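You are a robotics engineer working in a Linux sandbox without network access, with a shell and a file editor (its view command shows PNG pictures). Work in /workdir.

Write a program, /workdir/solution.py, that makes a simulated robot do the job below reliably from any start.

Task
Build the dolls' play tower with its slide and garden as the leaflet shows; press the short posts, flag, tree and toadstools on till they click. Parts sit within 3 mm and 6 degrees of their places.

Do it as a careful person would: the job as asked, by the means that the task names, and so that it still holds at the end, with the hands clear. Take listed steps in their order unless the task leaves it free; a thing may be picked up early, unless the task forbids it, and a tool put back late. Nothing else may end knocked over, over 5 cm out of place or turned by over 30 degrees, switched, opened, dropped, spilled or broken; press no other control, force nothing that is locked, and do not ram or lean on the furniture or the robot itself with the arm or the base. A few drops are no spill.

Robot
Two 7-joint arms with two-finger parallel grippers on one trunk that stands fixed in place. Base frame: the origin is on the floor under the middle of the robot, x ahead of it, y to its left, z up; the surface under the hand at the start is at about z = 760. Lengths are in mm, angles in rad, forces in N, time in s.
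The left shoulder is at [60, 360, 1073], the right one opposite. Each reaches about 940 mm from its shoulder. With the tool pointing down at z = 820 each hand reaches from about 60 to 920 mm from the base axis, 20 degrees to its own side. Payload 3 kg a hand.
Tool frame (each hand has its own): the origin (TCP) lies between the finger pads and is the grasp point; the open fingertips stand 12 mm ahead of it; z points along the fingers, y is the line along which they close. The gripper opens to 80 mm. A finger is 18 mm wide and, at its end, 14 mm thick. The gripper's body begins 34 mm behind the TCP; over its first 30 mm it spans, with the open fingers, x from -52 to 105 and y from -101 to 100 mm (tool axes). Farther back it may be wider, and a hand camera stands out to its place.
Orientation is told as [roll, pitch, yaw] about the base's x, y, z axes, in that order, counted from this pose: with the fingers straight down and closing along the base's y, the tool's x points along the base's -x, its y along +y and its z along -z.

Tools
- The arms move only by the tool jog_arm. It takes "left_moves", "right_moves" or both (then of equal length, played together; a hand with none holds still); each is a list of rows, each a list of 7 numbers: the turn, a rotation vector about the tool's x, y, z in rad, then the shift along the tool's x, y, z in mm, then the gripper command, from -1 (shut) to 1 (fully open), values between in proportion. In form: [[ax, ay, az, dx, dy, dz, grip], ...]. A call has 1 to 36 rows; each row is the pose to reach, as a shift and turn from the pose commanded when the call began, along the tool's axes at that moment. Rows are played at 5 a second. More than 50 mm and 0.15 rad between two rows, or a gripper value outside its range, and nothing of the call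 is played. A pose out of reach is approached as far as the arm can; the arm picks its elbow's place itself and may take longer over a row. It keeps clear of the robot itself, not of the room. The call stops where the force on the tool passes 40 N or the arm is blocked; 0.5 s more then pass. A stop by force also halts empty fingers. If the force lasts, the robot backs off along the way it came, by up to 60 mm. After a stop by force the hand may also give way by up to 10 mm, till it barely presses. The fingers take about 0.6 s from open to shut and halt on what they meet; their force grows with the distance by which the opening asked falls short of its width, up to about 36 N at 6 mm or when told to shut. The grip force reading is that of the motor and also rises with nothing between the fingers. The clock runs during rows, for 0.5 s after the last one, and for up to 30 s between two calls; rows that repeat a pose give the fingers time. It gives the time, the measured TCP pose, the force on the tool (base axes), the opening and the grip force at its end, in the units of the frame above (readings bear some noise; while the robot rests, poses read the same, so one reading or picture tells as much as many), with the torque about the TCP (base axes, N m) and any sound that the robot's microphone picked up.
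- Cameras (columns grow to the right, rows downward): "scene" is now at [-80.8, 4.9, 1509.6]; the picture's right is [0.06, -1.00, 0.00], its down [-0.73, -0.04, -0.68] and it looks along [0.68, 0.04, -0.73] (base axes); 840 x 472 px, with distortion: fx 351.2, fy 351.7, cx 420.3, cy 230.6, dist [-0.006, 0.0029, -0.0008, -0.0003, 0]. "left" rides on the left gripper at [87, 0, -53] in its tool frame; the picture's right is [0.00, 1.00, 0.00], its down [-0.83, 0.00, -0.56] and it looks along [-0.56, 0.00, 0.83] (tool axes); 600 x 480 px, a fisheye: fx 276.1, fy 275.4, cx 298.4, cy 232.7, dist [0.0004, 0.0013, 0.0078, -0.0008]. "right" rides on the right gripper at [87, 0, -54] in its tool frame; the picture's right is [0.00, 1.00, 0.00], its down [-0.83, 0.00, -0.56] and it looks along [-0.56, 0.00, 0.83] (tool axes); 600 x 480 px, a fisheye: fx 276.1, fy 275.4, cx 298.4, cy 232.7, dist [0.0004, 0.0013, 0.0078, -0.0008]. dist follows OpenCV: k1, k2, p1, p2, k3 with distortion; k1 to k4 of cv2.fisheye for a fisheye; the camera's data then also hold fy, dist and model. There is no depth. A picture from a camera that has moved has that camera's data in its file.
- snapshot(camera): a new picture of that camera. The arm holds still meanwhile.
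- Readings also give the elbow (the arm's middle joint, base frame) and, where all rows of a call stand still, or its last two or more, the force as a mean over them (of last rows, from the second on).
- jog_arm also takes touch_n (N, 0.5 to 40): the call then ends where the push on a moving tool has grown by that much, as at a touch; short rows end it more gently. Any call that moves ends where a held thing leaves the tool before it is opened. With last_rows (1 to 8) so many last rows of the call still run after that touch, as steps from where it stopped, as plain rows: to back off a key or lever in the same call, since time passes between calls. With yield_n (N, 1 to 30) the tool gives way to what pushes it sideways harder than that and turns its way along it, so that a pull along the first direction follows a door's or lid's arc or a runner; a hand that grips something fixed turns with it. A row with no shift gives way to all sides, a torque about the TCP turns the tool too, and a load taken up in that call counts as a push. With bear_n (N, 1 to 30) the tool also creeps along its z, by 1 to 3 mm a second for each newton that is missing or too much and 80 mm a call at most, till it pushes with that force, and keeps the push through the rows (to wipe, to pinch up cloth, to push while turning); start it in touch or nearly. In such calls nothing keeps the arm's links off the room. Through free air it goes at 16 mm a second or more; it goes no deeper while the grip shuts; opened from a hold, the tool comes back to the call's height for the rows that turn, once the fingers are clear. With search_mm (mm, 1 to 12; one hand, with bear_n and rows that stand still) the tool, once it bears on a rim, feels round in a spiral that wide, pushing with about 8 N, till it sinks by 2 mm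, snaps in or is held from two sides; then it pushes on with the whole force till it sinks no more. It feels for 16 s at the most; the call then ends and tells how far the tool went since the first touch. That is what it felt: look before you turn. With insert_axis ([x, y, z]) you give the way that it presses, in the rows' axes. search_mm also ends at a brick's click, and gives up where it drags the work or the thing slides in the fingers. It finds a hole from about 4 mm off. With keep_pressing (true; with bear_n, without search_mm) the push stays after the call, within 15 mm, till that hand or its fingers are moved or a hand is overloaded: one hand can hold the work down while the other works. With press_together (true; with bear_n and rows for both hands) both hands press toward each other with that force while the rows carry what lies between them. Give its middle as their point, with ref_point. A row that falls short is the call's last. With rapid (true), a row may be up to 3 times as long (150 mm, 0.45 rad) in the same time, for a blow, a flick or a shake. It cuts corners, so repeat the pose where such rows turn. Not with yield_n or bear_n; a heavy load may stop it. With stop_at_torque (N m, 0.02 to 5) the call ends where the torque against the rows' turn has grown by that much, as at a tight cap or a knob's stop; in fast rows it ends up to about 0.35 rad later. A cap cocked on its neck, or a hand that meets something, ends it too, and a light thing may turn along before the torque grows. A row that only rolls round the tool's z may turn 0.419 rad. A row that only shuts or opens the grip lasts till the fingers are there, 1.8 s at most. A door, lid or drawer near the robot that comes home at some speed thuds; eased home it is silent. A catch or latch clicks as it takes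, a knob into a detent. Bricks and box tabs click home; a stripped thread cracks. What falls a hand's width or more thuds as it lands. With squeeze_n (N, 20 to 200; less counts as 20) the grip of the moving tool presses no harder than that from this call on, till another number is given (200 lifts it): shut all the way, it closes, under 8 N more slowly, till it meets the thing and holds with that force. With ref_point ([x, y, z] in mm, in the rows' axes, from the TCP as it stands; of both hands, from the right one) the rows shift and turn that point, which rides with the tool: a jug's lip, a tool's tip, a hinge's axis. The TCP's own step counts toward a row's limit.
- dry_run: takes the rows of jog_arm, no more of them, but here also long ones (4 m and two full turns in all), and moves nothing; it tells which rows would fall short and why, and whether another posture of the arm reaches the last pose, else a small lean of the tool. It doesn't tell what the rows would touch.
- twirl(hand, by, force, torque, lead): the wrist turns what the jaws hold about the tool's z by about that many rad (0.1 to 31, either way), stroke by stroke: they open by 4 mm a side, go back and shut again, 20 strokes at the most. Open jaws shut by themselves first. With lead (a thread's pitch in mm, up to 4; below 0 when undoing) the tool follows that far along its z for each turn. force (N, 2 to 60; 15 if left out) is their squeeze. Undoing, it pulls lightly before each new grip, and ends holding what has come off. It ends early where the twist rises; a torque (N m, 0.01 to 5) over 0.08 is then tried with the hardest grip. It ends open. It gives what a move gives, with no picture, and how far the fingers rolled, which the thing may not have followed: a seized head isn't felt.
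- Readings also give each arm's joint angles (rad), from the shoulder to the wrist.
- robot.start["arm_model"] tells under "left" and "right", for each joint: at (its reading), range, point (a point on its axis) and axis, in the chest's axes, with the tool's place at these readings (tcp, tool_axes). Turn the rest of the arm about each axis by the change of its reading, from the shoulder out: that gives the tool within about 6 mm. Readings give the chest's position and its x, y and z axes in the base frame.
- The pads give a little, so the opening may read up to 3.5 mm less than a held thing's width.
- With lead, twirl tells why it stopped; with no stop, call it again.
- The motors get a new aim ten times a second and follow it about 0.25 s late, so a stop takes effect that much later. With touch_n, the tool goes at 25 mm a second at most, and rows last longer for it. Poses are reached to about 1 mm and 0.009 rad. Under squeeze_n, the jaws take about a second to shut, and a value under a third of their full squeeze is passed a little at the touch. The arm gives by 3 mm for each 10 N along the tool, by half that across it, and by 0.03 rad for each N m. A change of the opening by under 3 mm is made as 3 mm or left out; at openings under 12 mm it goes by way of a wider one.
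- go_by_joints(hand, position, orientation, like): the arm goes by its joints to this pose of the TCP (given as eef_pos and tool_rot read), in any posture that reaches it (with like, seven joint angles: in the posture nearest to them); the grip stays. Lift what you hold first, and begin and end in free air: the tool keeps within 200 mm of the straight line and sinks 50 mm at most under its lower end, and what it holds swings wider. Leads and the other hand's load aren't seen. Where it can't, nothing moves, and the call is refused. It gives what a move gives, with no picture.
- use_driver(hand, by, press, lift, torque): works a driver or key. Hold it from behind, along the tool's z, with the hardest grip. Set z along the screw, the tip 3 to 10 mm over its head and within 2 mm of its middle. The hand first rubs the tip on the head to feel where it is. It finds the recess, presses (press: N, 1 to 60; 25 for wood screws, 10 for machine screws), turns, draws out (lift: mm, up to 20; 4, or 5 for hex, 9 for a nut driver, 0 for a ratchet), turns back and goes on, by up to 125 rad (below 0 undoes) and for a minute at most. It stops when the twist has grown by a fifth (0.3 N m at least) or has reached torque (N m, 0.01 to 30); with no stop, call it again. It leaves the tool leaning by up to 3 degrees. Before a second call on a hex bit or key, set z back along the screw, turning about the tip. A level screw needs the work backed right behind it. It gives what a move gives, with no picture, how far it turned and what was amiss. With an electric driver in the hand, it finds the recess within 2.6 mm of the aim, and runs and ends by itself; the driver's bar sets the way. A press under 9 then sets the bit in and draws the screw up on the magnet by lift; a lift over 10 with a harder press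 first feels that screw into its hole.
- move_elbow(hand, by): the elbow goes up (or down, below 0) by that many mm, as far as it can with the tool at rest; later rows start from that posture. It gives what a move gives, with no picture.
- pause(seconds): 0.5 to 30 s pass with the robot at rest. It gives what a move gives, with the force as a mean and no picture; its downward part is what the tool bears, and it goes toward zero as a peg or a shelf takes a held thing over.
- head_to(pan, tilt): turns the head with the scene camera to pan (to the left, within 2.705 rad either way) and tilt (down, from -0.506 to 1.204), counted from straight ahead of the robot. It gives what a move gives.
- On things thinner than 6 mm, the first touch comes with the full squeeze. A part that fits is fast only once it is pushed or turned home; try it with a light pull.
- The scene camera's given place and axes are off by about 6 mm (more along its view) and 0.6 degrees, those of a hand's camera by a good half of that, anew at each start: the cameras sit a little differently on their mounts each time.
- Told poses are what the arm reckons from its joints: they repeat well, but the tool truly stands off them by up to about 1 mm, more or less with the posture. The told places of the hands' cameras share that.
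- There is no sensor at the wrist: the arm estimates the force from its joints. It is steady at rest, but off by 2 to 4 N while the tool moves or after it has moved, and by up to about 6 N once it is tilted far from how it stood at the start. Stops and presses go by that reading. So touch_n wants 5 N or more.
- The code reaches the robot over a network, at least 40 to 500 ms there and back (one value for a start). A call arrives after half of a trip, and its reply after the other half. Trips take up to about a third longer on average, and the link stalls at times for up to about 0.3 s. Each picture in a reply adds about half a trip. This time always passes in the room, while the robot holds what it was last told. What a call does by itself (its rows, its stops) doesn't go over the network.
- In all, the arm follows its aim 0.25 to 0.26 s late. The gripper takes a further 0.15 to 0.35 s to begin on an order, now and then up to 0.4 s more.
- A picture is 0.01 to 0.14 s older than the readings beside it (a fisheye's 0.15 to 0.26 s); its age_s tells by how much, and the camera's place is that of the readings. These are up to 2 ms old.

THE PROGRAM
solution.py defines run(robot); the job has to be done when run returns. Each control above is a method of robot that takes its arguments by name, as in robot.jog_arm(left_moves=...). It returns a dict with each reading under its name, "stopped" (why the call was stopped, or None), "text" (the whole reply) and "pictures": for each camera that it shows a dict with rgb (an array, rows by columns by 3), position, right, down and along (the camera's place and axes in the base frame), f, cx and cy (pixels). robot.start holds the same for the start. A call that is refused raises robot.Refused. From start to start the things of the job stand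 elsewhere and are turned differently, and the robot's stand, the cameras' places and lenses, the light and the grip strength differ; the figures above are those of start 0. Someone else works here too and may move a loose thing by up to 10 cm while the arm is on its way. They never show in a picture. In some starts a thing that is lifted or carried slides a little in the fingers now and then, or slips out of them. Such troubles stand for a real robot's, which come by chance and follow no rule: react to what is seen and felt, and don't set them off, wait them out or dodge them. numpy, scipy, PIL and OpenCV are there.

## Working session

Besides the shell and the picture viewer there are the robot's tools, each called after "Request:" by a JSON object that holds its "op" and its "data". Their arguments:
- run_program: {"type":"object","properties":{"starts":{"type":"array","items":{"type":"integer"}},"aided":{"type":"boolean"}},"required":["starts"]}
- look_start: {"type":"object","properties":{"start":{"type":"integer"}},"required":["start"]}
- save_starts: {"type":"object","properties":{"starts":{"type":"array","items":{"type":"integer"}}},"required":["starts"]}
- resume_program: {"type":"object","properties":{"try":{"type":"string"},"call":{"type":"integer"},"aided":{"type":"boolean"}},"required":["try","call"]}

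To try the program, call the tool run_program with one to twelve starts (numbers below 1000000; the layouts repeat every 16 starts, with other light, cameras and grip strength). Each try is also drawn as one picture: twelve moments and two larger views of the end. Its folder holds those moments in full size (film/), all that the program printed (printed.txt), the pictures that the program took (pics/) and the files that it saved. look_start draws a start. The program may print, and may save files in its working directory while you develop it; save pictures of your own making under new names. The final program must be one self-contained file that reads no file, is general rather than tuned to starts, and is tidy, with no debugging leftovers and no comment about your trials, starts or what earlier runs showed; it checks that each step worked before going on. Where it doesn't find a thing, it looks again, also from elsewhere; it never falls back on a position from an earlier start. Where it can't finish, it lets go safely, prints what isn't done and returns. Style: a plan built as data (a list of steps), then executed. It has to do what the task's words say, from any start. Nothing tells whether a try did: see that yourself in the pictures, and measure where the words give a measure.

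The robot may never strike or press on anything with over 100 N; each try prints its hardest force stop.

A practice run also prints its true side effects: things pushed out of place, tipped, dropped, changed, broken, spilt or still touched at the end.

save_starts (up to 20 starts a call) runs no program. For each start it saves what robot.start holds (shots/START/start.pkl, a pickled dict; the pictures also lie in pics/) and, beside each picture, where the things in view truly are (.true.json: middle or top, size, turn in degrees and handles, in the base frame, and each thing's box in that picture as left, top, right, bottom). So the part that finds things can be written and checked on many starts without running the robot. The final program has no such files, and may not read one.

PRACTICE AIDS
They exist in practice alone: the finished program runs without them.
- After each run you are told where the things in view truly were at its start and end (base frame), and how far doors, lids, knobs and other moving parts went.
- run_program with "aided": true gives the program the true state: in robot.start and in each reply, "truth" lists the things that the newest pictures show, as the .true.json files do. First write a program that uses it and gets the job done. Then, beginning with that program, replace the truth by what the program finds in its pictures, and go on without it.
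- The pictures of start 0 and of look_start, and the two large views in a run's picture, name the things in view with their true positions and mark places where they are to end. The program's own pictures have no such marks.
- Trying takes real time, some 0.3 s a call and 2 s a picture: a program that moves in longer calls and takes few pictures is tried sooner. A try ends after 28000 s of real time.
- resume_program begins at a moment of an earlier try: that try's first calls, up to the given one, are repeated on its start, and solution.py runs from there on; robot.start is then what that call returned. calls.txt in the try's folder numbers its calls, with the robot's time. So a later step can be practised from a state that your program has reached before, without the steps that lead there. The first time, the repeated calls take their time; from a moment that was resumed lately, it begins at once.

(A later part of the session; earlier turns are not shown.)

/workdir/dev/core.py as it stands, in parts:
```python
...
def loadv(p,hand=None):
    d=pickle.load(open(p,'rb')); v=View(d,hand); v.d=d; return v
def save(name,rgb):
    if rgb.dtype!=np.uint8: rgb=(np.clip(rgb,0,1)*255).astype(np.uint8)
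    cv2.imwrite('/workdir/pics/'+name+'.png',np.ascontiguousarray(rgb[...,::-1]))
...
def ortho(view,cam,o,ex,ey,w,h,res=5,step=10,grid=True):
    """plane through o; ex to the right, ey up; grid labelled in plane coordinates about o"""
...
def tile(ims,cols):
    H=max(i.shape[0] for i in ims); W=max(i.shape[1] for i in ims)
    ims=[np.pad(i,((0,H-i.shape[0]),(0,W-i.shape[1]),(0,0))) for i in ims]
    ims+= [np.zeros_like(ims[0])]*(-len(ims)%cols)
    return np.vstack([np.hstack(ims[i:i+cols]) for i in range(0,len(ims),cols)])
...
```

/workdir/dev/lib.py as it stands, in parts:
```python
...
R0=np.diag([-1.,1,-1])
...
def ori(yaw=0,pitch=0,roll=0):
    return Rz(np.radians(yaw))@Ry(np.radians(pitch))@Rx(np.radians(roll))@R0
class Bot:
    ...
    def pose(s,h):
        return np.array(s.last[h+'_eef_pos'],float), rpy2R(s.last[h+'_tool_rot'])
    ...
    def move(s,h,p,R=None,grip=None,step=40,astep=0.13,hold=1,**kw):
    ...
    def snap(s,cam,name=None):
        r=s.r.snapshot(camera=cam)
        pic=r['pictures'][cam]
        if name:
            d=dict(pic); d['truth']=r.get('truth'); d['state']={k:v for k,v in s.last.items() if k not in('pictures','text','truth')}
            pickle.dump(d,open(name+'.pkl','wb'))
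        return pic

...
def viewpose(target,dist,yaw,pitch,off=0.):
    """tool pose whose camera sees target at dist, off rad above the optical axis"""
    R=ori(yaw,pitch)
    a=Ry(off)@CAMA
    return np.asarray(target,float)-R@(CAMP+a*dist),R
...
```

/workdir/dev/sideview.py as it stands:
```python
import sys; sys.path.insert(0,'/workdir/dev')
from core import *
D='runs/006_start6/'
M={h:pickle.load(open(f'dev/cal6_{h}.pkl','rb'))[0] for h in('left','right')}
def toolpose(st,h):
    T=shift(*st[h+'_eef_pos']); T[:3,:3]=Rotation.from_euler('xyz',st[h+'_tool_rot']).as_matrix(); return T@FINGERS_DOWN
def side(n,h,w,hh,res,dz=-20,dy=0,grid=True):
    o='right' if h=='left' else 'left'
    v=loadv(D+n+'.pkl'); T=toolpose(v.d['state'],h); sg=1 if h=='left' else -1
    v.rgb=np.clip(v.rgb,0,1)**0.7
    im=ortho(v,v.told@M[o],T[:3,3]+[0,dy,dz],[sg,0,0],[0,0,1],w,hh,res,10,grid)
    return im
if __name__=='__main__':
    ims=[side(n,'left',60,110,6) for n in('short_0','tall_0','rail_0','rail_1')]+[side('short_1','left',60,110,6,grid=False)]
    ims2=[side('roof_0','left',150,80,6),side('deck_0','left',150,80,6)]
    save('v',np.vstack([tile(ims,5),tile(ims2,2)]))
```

View /workdir/pics/v.png

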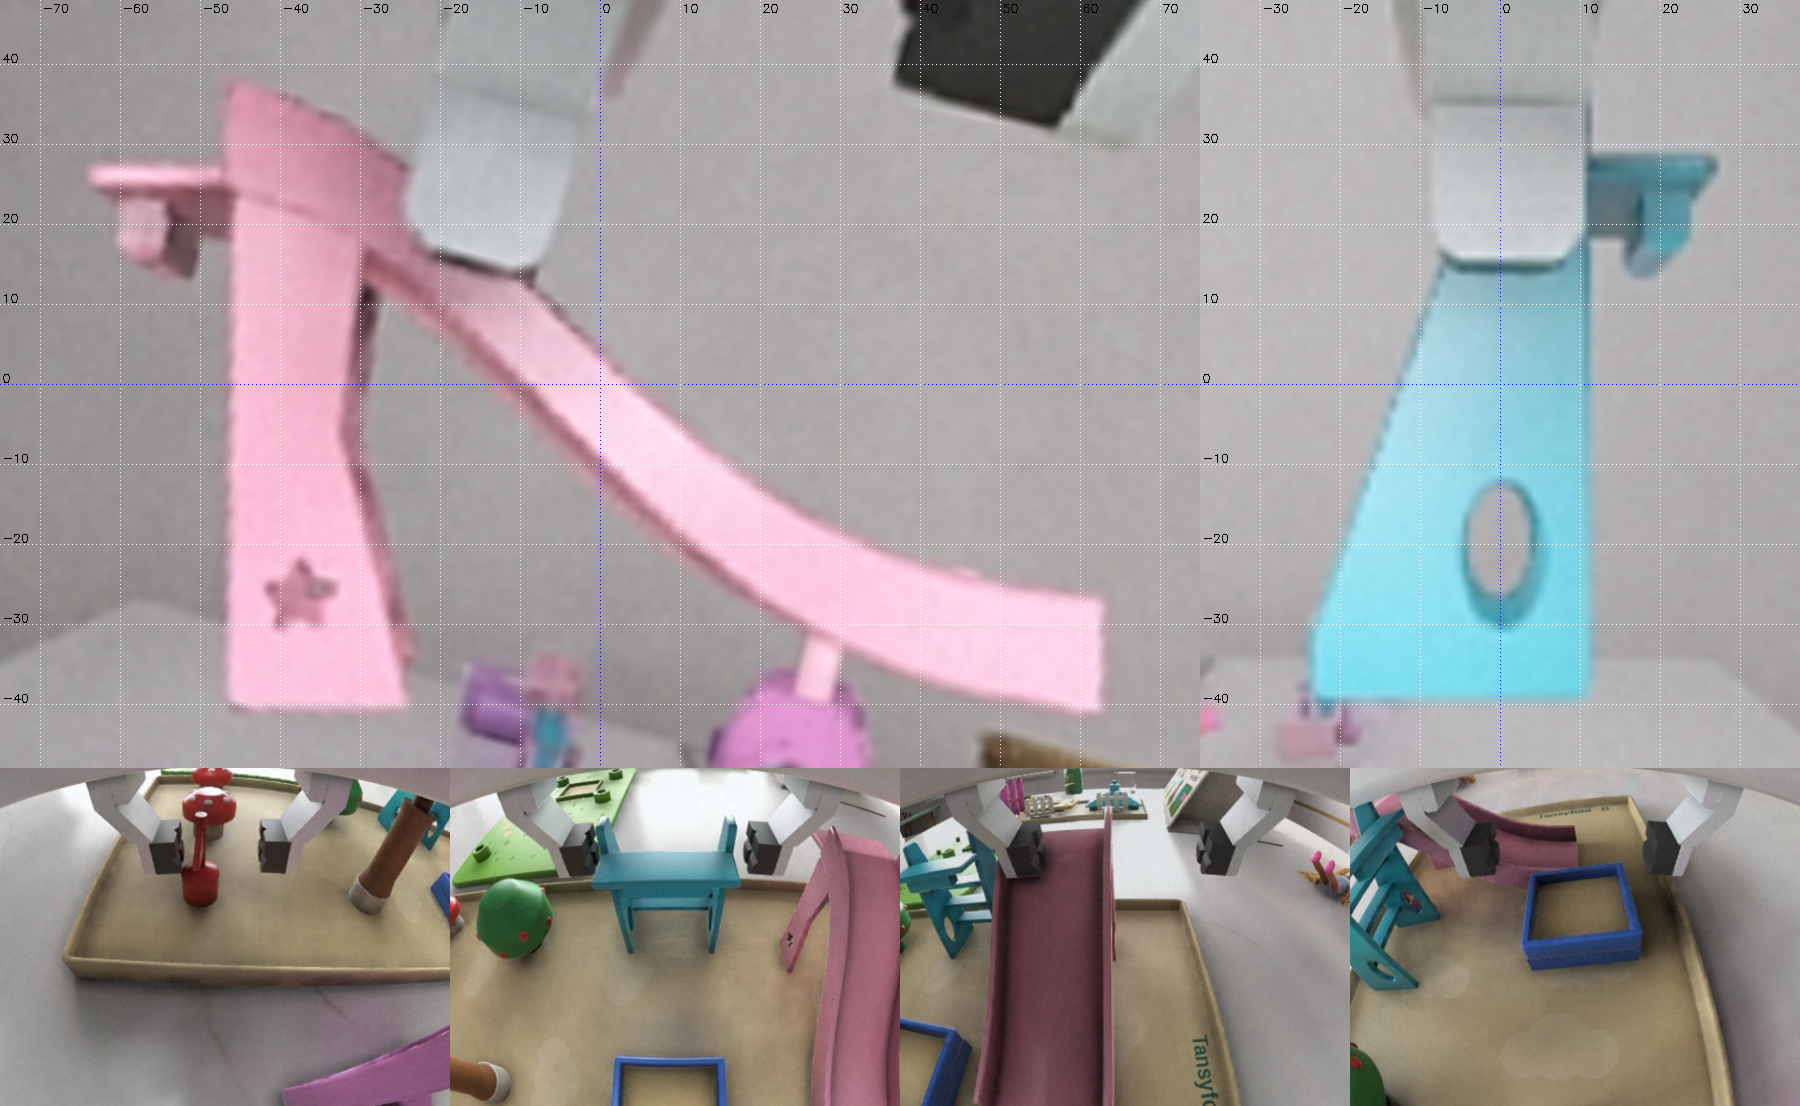

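```bash
cd /workdir
cat > solution.py <<'EOF'
import sys,os
sys.path.insert(0,'/workdir/dev')
from lib import *
def run(robot):
    b=Bot(robot)
    S=np.array([450,60,950.])
    b.move('right',[450,-350,1000],ori(90,-56))
    p,R=viewpose(S+[0,0,70],330,90,-56,-0.0); b.move('right',p,R); print(p)
    for i,(yaw,g) in enumerate([(0,1),(-90,1),(-180,-1)]):
        b.move('left',S,ori(yaw,0),grip=g,hold=3)
        b.snap('right',f'hand{i}')
    b.move('left',S,ori(-90,0)); b.move('left',[620,60,930],ori(0,0),hold=3)
    rng=np.random.default_rng(0)
    p0,R=b.pose('left'); cmd=np.zeros(3)
    for k,d in enumerate([(0,0,0),(30,0,0),(0,0,0),(0,0,0),(-30,0,0),(0,0,0),(.5,0,0),(.5,0,0),(.5,0,0),(-.5,0,0),(-.5,0,0),(-.5,0,0),(0,30,0),(0,0,0),(0,-30,0),(0,.5,0),(0,.5,0),(0,-.5,0),(0,-.5,0),(0,0,30),(0,0,-30),(0,0,-10),(0,0,-10),(0,0,-10),(0,0,30),(0,0,-10),(0,0,-10),(0,0,-10)]):
        d=np.array(d,float); cmd+=d
        r=robot.jog_arm(left_moves=[[0,0,0,*map(float,R0@d),-1]])
        e=np.array(r['left_eef_pos'])-p0-cmd
        r2=robot.pause(seconds=1.0)
        print(d,e.round(1),r['left_tool_rot'],r['left_ft_force'],'|',(np.array(r2['left_eef_pos'])-p0-cmd).round(1),r2['left_ft_force'])
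    print(robot.dry_run(left_moves=[[0,0,0,-400,0,0,1]])['text'][-600:])
    r=robot.dry_run(left_moves=[[0,0,0,-40,0,0,1]]); print(r['text'][-300:],[k for k in r.keys()])
    r=robot.dry_run(left_moves=[[0,0,-1.5,0,0,0,1],[0,0,-3,0,0,0,1]]); print(r['text'][-600:])
EOF
```

```text
(no output)
```

Request:
{"op": "run_program", "data": {"starts": [6], "aided": true}}

```text
start 6: the program ran to its end; ended at 95 s after 69 calls; force stops 0; side effects: none; picture: runs/007_start6/film.png
truly, at the start (base frame, mm): tower lawn plate middle [613.0, 36.0, 770.0], turned -91.0 degrees; toy sandpit middle [755.0, -252.0, 773.0], turned -90.0 degrees; tall post middle [600.0, 348.0, 808.0], turned -91.0 degrees; tall post middle [599.0, 304.0, 808.0], turned -91.0 degrees; tall post middle [599.0, 260.0, 808.0], turned -91.0 degrees; tall post middle [598.0, 216.0, 808.0], turned -91.0 degrees; tower deck middle [687.0, 311.0, 776.0], turned -91.0 degrees; slide chute middle [845.0, -208.0, 804.0], turned -90.0 degrees; toy ladder middle [755.0, -162.0, 804.0], turned 90.0 degrees; toy railing middle [686.0, 217.0, 787.0], turned -1.0 degrees; toy railing middle [824.0, 215.0, 787.0], turned -1.0 degrees; tower roof middle [825.0, 307.0, 794.0], turned -91.0 degrees; short post middle [555.0, 349.0, 804.0], turned -91.0 degrees; short post middle [554.0, 305.0, 804.0], turned -91.0 degrees; short post middle [554.0, 261.0, 804.0], turned -91.0 degrees; short post middle [553.0, 217.0, 804.0], turned -91.0 degrees
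truly, at the end (base frame, mm): tower lawn plate middle [613.0, 36.0, 770.0], turned -91.0 degrees; toy sandpit middle [755.0, -252.0, 773.0], turned -90.0 degrees; tall post middle [600.0, 348.0, 808.0], turned -91.0 degrees; tall post middle [599.0, 304.0, 808.0], turned -91.0 degrees; tall post middle [599.0, 260.0, 808.0], turned -91.0 degrees; tall post middle [598.0, 216.0, 808.0], turned -91.0 degrees; tower deck middle [687.0, 311.0, 776.0], turned -91.0 degrees; slide chute middle [845.0, -208.0, 804.0], turned -90.0 degrees; toy ladder middle [755.0, -162.0, 804.0], turned 90.0 degrees; toy railing middle [686.0, 217.0, 787.0], turned -1.0 degrees; toy railing middle [824.0, 215.0, 787.0], turned -1.0 degrees; tower roof middle [825.0, 307.0, 794.0], turned -91.0 degrees; short post middle [555.0, 349.0, 804.0], turned -91.0 degrees; short post middle [554.0, 305.0, 804.0], turned -91.0 degrees; short post middle [554.0, 261.0, 804.0], turned -91.0 degrees; short post middle [553.0, 217.0, 804.0], turned -91.0 degrees
1.1, 0.4, 0.3]
[-0.5  0.   0. ] [-0.3  0.6  0.2] [-0.002, -0.005, -0.002] [-1.0, 0.4, 0.2] | [-0.3  0.6  0.2] [-1.0, 0.3, 0.4]
[-0.5  0.   0. ] [0.1 0.6 0.2] [-0.002, -0.005, -0.002] [-1.1, 0.4, 0.4] | [0.1 0.6 0.2] [-1.1, 0.5, 0.3]
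[-0.5  0.   0. ] [-0.5  0.5  0.3] [-0.002, -0.005, -0.002] [-0.2, 0.1, -0.1] | [-0.4  0.6  0.4] [-0.3, 0.1, -0.1]
[ 0. 30.  0.] [-0.3  0.6  0.4] [-0.002, -0.005, -0.002] [-0.4, 0.1, -0.4] | [-0.4  0.2  0.3] [-0.6, -0.2, -0.3]
[0. 0. 0.] [-0.4  0.2  0.3] [-0.002, -0.005, -0.002] [-0.5, -0.2, -0.4] | [-0.4  0.2  0.3] [-0.6, -0.2, -0.4]
[  0. -30.   0.] [ 0.   0.5 -0.4] [0.0, -0.005, 0.0] [0.0, 0.2, -0.4] | [-0.3  0.2  0.7] [-0.4, -0.1, -0.6]
[0.  0.5 0. ] [-0.3 -0.3  0.7] [-0.002, -0.005, -0.002] [-0.3, -0.1, -0.7] | [-0.3 -0.3  0.7] [-0.3, -0.1, -0.8]
[0.  0.5 0. ] [-0.3  0.3  0.6] [-0.002, -0.005, -0.002] [0.0, 0.4, 0.0] | [-0.3  0.2  0.7] [0.2, 0.4, 0.1]
[ 0.  -0.5  0. ] [-0.3  0.7  0.7] [-0.002, -0.005, -0.002] [0.2, 0.3, 0.0] | [-0.3  0.7  0.7] [0.1, 0.3, 0.0]
[ 0.  -0.5  0. ] [-0.3 -0.1  0.6] [-0.002, -0.005, -0.002] [-0.2, 0.2, -0.3] | [-0.3 -0.1  0.6] [-0.2, 0.2, -0.3]
[ 0.  0. 30.] [-0.3  0.3  0.3] [-0.002, -0.005, -0.002] [0.2, -0.3, -1.4] | [-0.4  0.3  0.4] [0.2, -0.5, -0.5]
[  0.   0. -30.] [0.1 0.1 1.1] [-0.002, -0.005, -0.002] [-0.1, -0.1, 0.2] | [0.  0.2 0.7] [0.1, 0.3, 0.0]
[  0.   0. -10.] [-0.2  0.3  0. ] [0.0, -0.005, -0.002] [-0.3, -0.6, 0.8] | [-0.1  0.4 -0.1] [-0.5, 0.0, 0.9]
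[  0.   0. -10.] [0. 0. 1.] [-0.002, -0.005, -0.002] [-0.8, -0.1, 0.7] | [0.  0.1 0.8] [-0.7, -0.1, 0.4]
[  0.   0. -10.] [0.1 0.3 0.8] [-0.002, -0.005, -0.002] [-0.4, -0.1, 0.6] | [0.1 0.4 0.4] [-0.3, -0.1, 0.4]
[ 0.  0. 30.] [ 0.1  0.4 -0.5] [0.0, -0.005, -0.002] [0.3, 0.8, -0.2] | [-0.3  0.2  0. ] [0.0, 0.3, -0.2]
[  0.   0. -10.] [-0.1  0.2  0.2] [0.0, -0.003, -0.002] [-1.4, 0.2, -0.4] | [-0.1  0.2  0.3] [-1.3, 0.1, -0.5]
[  0.   0. -10.] [0.1 0.1 0.3] [-0.002, -0.005, -0.002] [-0.4, -0.2, -0.3] | [0.1 0.2 0.2] [-0.3, -0.2, -0.5]
[  0.   0. -10.] [ 0.2 -0.1  0.5] [-0.002, -0.005, -0.002] [-0.6, -0.3, -0.6] | [0.1 0.  0.7] [-0.6, -0.4, -0.8]
left hand would fall short: row 1 (row 1: the arm is stretched; short by 211.0 mm and 0.0 rad; no clear posture reaches the last pose from here)
every row is in reach ['stopped', 'text', 'every row is in reach', 'truth', 'pictures']
left hand would fall short: row 2 (row 2: joint 7 at its end (1 is at the shoulder); short by 0.0 mm and 0.716 rad; another posture of the arm reaches the last pose)
```

```bash
cd /workdir; D=$(ls -d runs/* | tail -1); cat $D/printed.txt; python3 - <<'EOF'
import sys; sys.path.insert(0,'/workdir/dev')
import sideview
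from sideview import *
sideview.D='runs/007_start6/'
def s(n):
    v=loadv(sideview.D+n+'.pkl'); T=toolpose(v.d['state'],'left'); v.rgb=np.clip(v.rgb,0,1)**0.8
    return ortho(v,v.told@M['right'],T[:3,3]+[0,0,100],[1,0,0],[0,0,1],280,260,3,20)
save('v',tile([s('hand0'),s('hand1')],2))
EOF
```

```text
[ 450.         -177.40997982 1061.05239263]
[0. 0. 0.] [-0.1  0.1  0.1] [-0.002, -0.005, -0.002] [0.3, 1.0, -0.6] | [-0.1  0.1  0.1] [0.3, 1.0, -0.7]
[30.  0.  0.] [-0.6  0.1  0.9] [-0.002, -0.003, -0.002] [0.1, 0.7, 0.2] | [-0.3  0.2  0.4] [0.0, 0.3, -0.2]
[0. 0. 0.] [-0.3  0.2  0.4] [-0.002, -0.005, -0.002] [0.1, 0.3, -0.2] | [-0.3  0.2  0.4] [0.0, 0.4, -0.2]
[0. 0. 0.] [-0.3  0.2  0.4] [-0.002, -0.005, -0.002] [0.0, 0.3, -0.2] | [-0.3  0.2  0.4] [0.1, 0.5, -0.1]
[-30.   0.   0.] [-0.5  0.4  0.1] [-0.002, -0.005, -0.002] [-1.0, 0.4, 0.0] | [-0.3  0.3  0.1] [-0.9, 0.5, -0.1]
[0. 0. 0.] [-0.3  0.3  0.1] [-0.002, -0.005, -0.002] [-0.8, 0.4, -0.1] | [-0.3  0.3  0.1] [-1.0, 0.3, -0.1]
[0.5 0.  0. ] [-0.8  0.3  0.1] [-0.002, -0.005, -0.002] [-0.9, 0.4, 0.0] | [-0.8  0.3  0.1] [-0.9, 0.4, -0.2]
[0.5 0.  0. ] [-0.2  0.6  0.2] [-0.002, -0.005, -0.002] [-0.9, 0.4, 0.3] | [-0.4  0.6  0.2] [-1.1, 0.4, 0.2]
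[0.5 0.  0. ] [-0.8  0.6  0.2] [-0.002, -0.005, -0.002] [-1.2, 0.4, 0.3] | [-0.9  0.6  0.2] [-1.1, 0.4, 0.3]
[-0.5  0.   0. ] [-0.3  0.6  0.2] [-0.002, -0.005, -0.002] [-1.0, 0.4, 0.2] | [-0.3  0.6  0.2] [-1.0, 0.3, 0.4]
[-0.5  0.   0. ] [0.1 0.6 0.2] [-0.002, -0.005, -0.002] [-1.1, 0.4, 0.4] | [0.1 0.6 0.2] [-1.1, 0.5, 0.3]
[-0.5  0.   0. ] [-0.5  0.5  0.3] [-0.002, -0.005, -0.002] [-0.2, 0.1, -0.1] | [-0.4  0.6  0.4] [-0.3, 0.1, -0.1]
[ 0. 30.  0.] [-0.3  0.6  0.4] [-0.002, -0.005, -0.002] [-0.4, 0.1, -0.4] | [-0.4  0.2  0.3] [-0.6, -0.2, -0.3]
[0. 0. 0.] [-0.4  0.2  0.3] [-0.002, -0.005, -0.002] [-0.5, -0.2, -0.4] | [-0.4  0.2  0.3] [-0.6, -0.2, -0.4]
[  0. -30.   0.] [ 0.   0.5 -0.4] [0.0, -0.005, 0.0] [0.0, 0.2, -0.4] | [-0.3  0.2  0.7] [-0.4, -0.1, -0.6]
[0.  0.5 0. ] [-0.3 -0.3  0.7] [-0.002, -0.005, -0.002] [-0.3, -0.1, -0.7] | [-0.3 -0.3  0.7] [-0.3, -0.1, -0.8]
[0.  0.5 0. ] [-0.3  0.3  0.6] [-0.002, -0.005, -0.002] [0.0, 0.4, 0.0] | [-0.3  0.2  0.7] [0.2, 0.4, 0.1]
[ 0.  -0.5  0. ] [-0.3  0.7  0.7] [-0.002, -0.005, -0.002] [0.2, 0.3, 0.0] | [-0.3  0.7  0.7] [0.1, 0.3, 0.0]
[ 0.  -0.5  0. ] [-0.3 -0.1  0.6] [-0.002, -0.005, -0.002] [-0.2, 0.2, -0.3] | [-0.3 -0.1  0.6] [-0.2, 0.2, -0.3]
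[ 0.  0. 30.] [-0.3  0.3  0.3] [-0.002, -0.005, -0.002] [0.2, -0.3, -1.4] | [-0.4  0.3  0.4] [0.2, -0.5, -0.5]
[  0.   0. -30.] [0.1 0.1 1.1] [-0.002, -0.005, -0.002] [-0.1, -0.1, 0.2] | [0.  0.2 0.7] [0.1, 0.3, 0.0]
[  0.   0. -10.] [-0.2  0.3  0. ] [0.0, -0.005, -0.002] [-0.3, -0.6, 0.8] | [-0.1  0.4 -0.1] [-0.5, 0.0, 0.9]
[  0.   0. -10.] [0. 0. 1.] [-0.002, -0.005, -0.002] [-0.8, -0.1, 0.7] | [0.  0.1 0.8] [-0.7, -0.1, 0.4]
[  0.   0. -10.] [0.1 0.3 0.8] [-0.002, -0.005, -0.002] [-0.4, -0.1, 0.6] | [0.1 0.4 0.4] [-0.3, -0.1, 0.4]
[ 0.  0. 30.] [ 0.1  0.4 -0.5] [0.0, -0.005, -0.002] [0.3, 0.8, -0.2] | [-0.3  0.2  0. ] [0.0, 0.3, -0.2]
[  0.   0. -10.] [-0.1  0.2  0.2] [0.0, -0.003, -0.002] [-1.4, 0.2, -0.4] | [-0.1  0.2  0.3] [-1.3, 0.1, -0.5]
[  0.   0. -10.] [0.1 0.1 0.3] [-0.002, -0.005, -0.002] [-0.4, -0.2, -0.3] | [0.1 0.2 0.2] [-0.3, -0.2, -0.5]
[  0.   0. -10.] [ 0.2 -0.1  0.5] [-0.002, -0.005, -0.002] [-0.6, -0.3, -0.6] | [0.1 0.  0.7] [-0.6, -0.4, -0.8]
left hand would fall short: row 1 (row 1: the arm is stretched; short by 211.0 mm and 0.0 rad; no clear posture reaches the last pose from here)
every row is in reach ['stopped', 'text', 'every row is in reach', 'truth', 'pictures']
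left hand would fall short: row 2 (row 2: joint 7 at its end (1 is at the shoulder); short by 0.0 mm and 0.716 rad; another posture of the arm reaches the last pose)
```

View /workdir/pics/v.png

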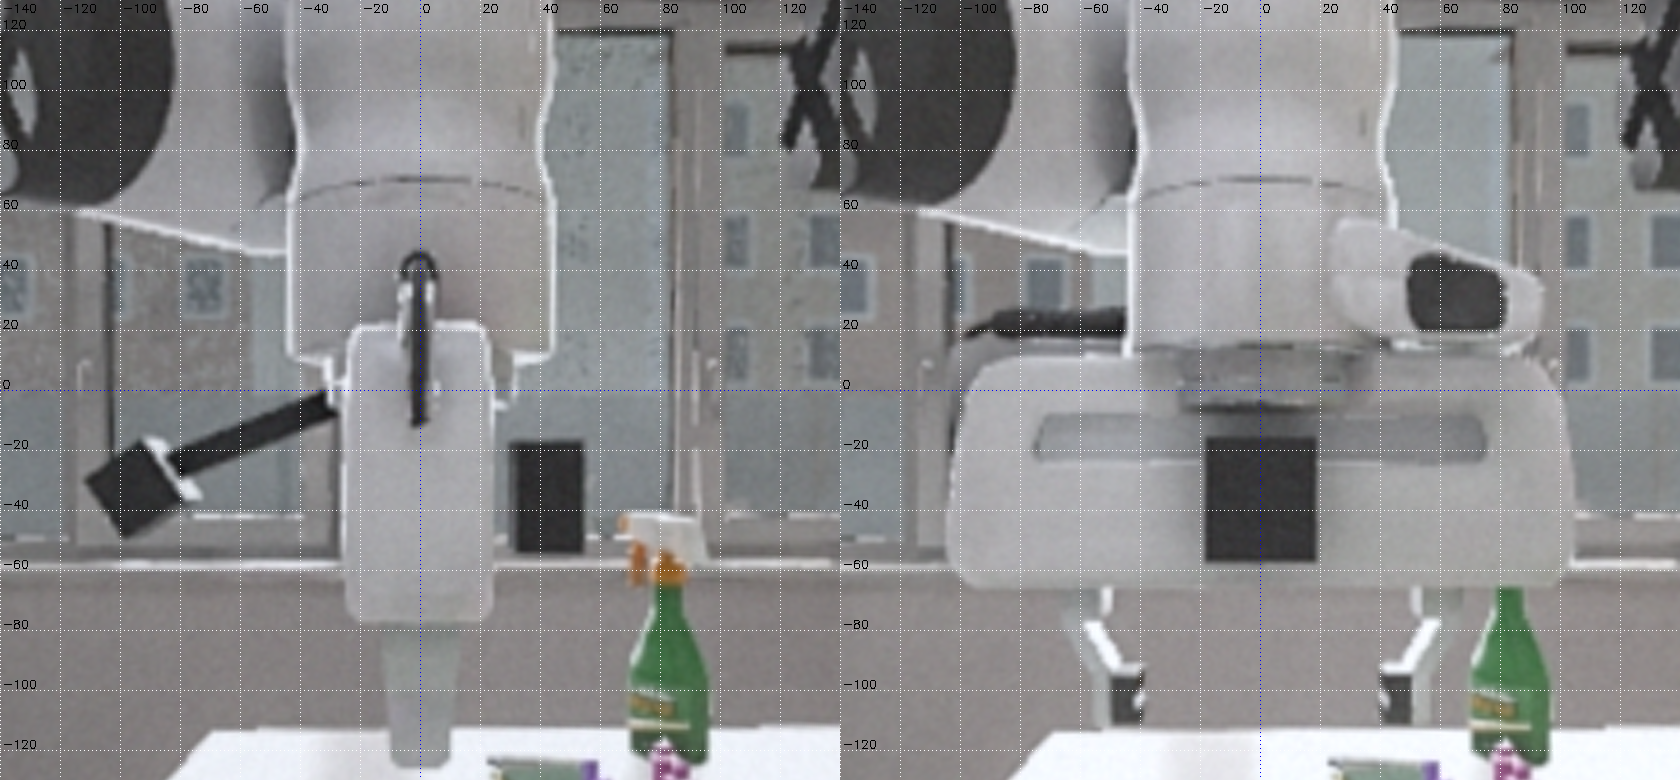

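```bash
cd /workdir && ls -la . src dev runs && cat src/a_geometry.py
```

```text
.:
total 40
drwxr-xr-x  8 agent agent 4096 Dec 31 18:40 .
drwxr-xr-x 22 root  root  4096 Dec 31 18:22 ..
drwxr-xr-x  3 agent agent 4096 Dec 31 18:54 dev
drwxr-xr-x  2 agent agent 4096 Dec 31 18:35 pics
drwxr-xr-x  8 agent agent 4096 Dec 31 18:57 runs
drwxr-xr-x 18 agent agent 4096 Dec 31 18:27 shots
-rw-r--r--  1 agent agent 1425 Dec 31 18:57 solution.py
drwxr-xr-x  2 agent agent 4096 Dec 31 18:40 src
drwxr-xr-x  3 agent agent 4096 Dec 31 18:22 start0

dev:
total 44
drwxr-xr-x 3 agent agent 4096 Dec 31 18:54 .
drwxr-xr-x 8 agent agent 4096 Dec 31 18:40 ..
drwxr-xr-x 2 agent agent 4096 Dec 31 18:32 __pycache__
-rw-r--r-- 1 agent agent 1551 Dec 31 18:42 cal1.py
-rw-r--r-- 1 agent agent  440 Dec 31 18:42 cal6_left.pkl
-rw-r--r-- 1 agent agent  440 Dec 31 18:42 cal6_right.pkl
-rw-r--r-- 1 agent agent 1378 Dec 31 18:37 colstat.py
-rw-r--r-- 1 agent agent 2430 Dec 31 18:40 core.py
-rw-r--r-- 1 agent agent 5097 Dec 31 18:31 lib.py
-rw-r--r-- 1 agent agent  873 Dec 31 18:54 sideview.py

runs:
total 32
drwxr-xr-x 8 agent agent 4096 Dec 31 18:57 .
drwxr-xr-x 8 agent agent 4096 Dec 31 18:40 ..
drwxr-xr-x 3 agent agent 4096 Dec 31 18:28 002_start1
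drwxr-xr-x 4 agent agent 4096 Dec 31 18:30 003_start0
drwxr-xr-x 4 agent agent 4096 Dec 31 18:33 004_start6
drwxr-xr-x 4 agent agent 4096 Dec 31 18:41 005_start6
drwxr-xr-x 4 agent agent 4096 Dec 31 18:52 006_start6
drwxr-xr-x 4 agent agent 4096 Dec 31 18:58 007_start6

src:
total 28
drwxr-xr-x 2 agent agent 4096 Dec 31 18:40 .
drwxr-xr-x 8 agent agent 4096 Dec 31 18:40 ..
-rw-r--r-- 1 agent agent 6590 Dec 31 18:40 a_geometry.py
-rw-r--r-- 1 agent agent 9024 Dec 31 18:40 c_vision.py
import math
from dataclasses import dataclass, field

import cv2
import numpy as np
from scipy.spatial import ConvexHull
from scipy.spatial.transform import Rotation

# ---------------------------------------------------------------------------
# Poses (4 x 4 matrices, mm)
# ---------------------------------------------------------------------------

UP = np.array([0.0, 0.0, 1.0])
DEG = math.pi / 180
FINGERS_DOWN = np.diag([-1.0, 1.0, -1.0, 1.0])


def shift(x=0.0, y=0.0, z=0.0):
    pose = np.eye(4)
    pose[:3, 3] = x, y, z
    return pose


def turn(x=0.0, y=0.0, z=0.0):
    """The pose that turns by a rotation vector."""
    pose = np.eye(4)
    pose[:3, :3] = cv2.Rodrigues(np.array([x, y, z], float))[0]
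    return pose


def nudge(six):
    return shift(*six[:3]) @ turn(*six[3:])


def inverse(pose):
    back = np.eye(4)
    back[:3, :3] = pose[:3, :3].T
    back[:3, 3] = -pose[:3, :3].T @ pose[:3, 3]
    return back


def apply(pose, points):
    return np.asarray(points, float) @ pose[:3, :3].T + pose[:3, 3]


def rotation_vector(pose):
    return Rotation.from_matrix(pose[:3, :3]).as_rotvec()


def unit(vectors):
    return vectors / (np.linalg.norm(vectors, axis=-1, keepdims=True) + 1e-12)


def heading(pose):
    return math.atan2(pose[1, 0], pose[0, 0])


def lean(pose):
    """The angle between a pose's z axis and the vertical."""
    return math.acos(np.clip(pose[2, 2], -1, 1))


def wrap(angle, period=2 * math.pi):
    return (angle + period / 2) % period - period / 2


def distance(a, b):
    return float(np.linalg.norm(a[:3, 3] - b[:3, 3]))


def angle_between(a, b):
    return float(np.linalg.norm(rotation_vector(inverse(a) @ b)))


def blend(a, b, share):
    """The pose that lies a share of the way from a to b."""
    pose = a @ turn(*rotation_vector(inverse(a) @ b) * share)
    pose[:3, 3] = a[:3, 3] + (b[:3, 3] - a[:3, 3]) * share
    return pose


# ---------------------------------------------------------------------------
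# Shapes: unions of convex pieces
# ---------------------------------------------------------------------------

class Shape:
    """A solid that knows its outline from any eye point and what rays and points meet it."""

    def __init__(self, pieces, spacing=1.5):
        planes, self.first, samples = [], [], []
        for piece in pieces:
            hull = ConvexHull(piece)
            self.first.append(sum(map(len, planes)))
            planes.append(np.unique(hull.equations.round(6), axis=0))
            samples.append(self._edge_samples(hull, spacing))
        self.pieces = pieces
        self.planes = np.vstack(planes).astype(np.float32)
        self.corners = np.vstack(pieces)
        samples = np.vstack(samples)
        samples = samples[self.gap(samples[:, :3]) > -0.05]
        self.points, self.tangents, self.side_a, self.side_b = np.hsplit(samples, 4)
        self.middle = (self.corners.min(0) + self.corners.max(0)) / 2
        self.radius = np.linalg.norm(self.corners - self.middle, axis=1).max()

    @staticmethod
    def _edge_samples(hull, spacing):
        face, corner = np.nonzero(hull.neighbors > np.arange(len(hull.simplices))[:, None])
        side_a = hull.equations[face, :3]
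        side_b = hull.equations[hull.neighbors[face, corner], :3]
        start = hull.points[hull.simplices[face, (corner + 1) % 3]]
        run = hull.points[hull.simplices[face, (corner + 2) % 3]] - start
        count = np.ceil(np.linalg.norm(run, axis=1) / spacing).astype(int)
        count[(side_a * side_b).sum(1) > 1 - 1e-7] = 0
        edge = np.repeat(np.arange(len(count)), count)
        rank = np.arange(len(edge)) - (np.cumsum(count) - count)[edge] + 0.5
        step = run[edge] / count[edge, None]
        return np.hstack([start[edge] + step * rank[:, None], step, side_a[edge], side_b[edge]])

    def gap(self, points):
        """About how far the points are from the solid; below 0 inside."""
        heights = points.astype(np.float32) @ self.planes[:, :3].T + self.planes[:, 3]
        return np.maximum.reduceat(heights, self.first, axis=1).min(1)

    def entry(self, eye, rays):
        """How far from the eye each ray enters the solid; infinite where it misses."""
        slope = rays.astype(np.float32) @ self.planes[:, :3].T
        slope[slope == 0] = 1e-9
        reach = -(self.planes[:, :3] @ eye.astype(np.float32) + self.planes[:, 3]) / slope
        enter = np.maximum.reduceat(np.where(slope < 0, reach, 0), self.first, axis=1)
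        leave = np.minimum.reduceat(np.where(slope > 0, reach, np.inf), self.first, axis=1)
        return np.where(enter < leave, enter, np.inf).min(1)

    def outline(self, eye, most=500):
        """Points on the outline, their tangents, and the directions out of it."""
        sight = self.points - eye
        on_rim = np.flatnonzero(((sight * self.side_a).sum(1) > 0) != ((sight * self.side_b).sum(1) > 0))
        on_rim = on_rim[::len(on_rim) // (3 * most) + 1]
        rays = unit(sight[on_rim])
        outward = unit(np.cross(rays, self.tangents[on_rim]))
        outward *= np.sign((outward * (self.side_a + self.side_b)[on_rim]).sum(1))[:, None]
        free = np.isinf(self.entry(eye, rays + 0.001 * outward))
        free[free] = np.isinf(self.entry(eye, (rays + 0.008 * outward)[free]))
        return self.points[on_rim][free], self.tangents[on_rim][free], outward[free]


def ring(radius, z, x=0.0, y=0.0, sides=24):
    angles = (np.arange(sides) + 0.5) * 2 * math.pi / sides
    return np.column_stack([x + radius * np.cos(angles), y + radius * np.sin(angles), np.full(sides, z)])


def turned(profile, x=0.0, y=0.0, sides=24):
    """A convex piece that is round about z, from (radius, z) pairs."""
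    return np.vstack([ring(radius, z, x, y, sides) for radius, z in profile])


def box(xs, ys, zs):
    return np.array([[x, y, z] for x in xs for y in ys for z in zs], float)


def slab(corners, zs):
    """A convex outline in x, y, drawn out along z."""
    return np.array([[x, y, z] for x, y in corners for z in zs], float)


def panel(corners, ys):
    """A convex outline in x, z, drawn out along y."""
    return np.array([[x, y, z] for x, z in corners for y in ys], float)


def rounded(half_x, half_y, radius):
    """The outline of a rectangle with round corners."""
    arc = np.linspace(0, math.pi / 2, 6)
    return [(sx * (half_x - radius + radius * math.cos(a)), sy * (half_y - radius + radius * math.sin(a)))
            for sx in (-1, 1) for sy in (-1, 1) for a in arc]


def fourfold(pieces):
    return [apply(turn(z=k * math.pi / 2), piece) for k in range(4) for piece in pieces]
```

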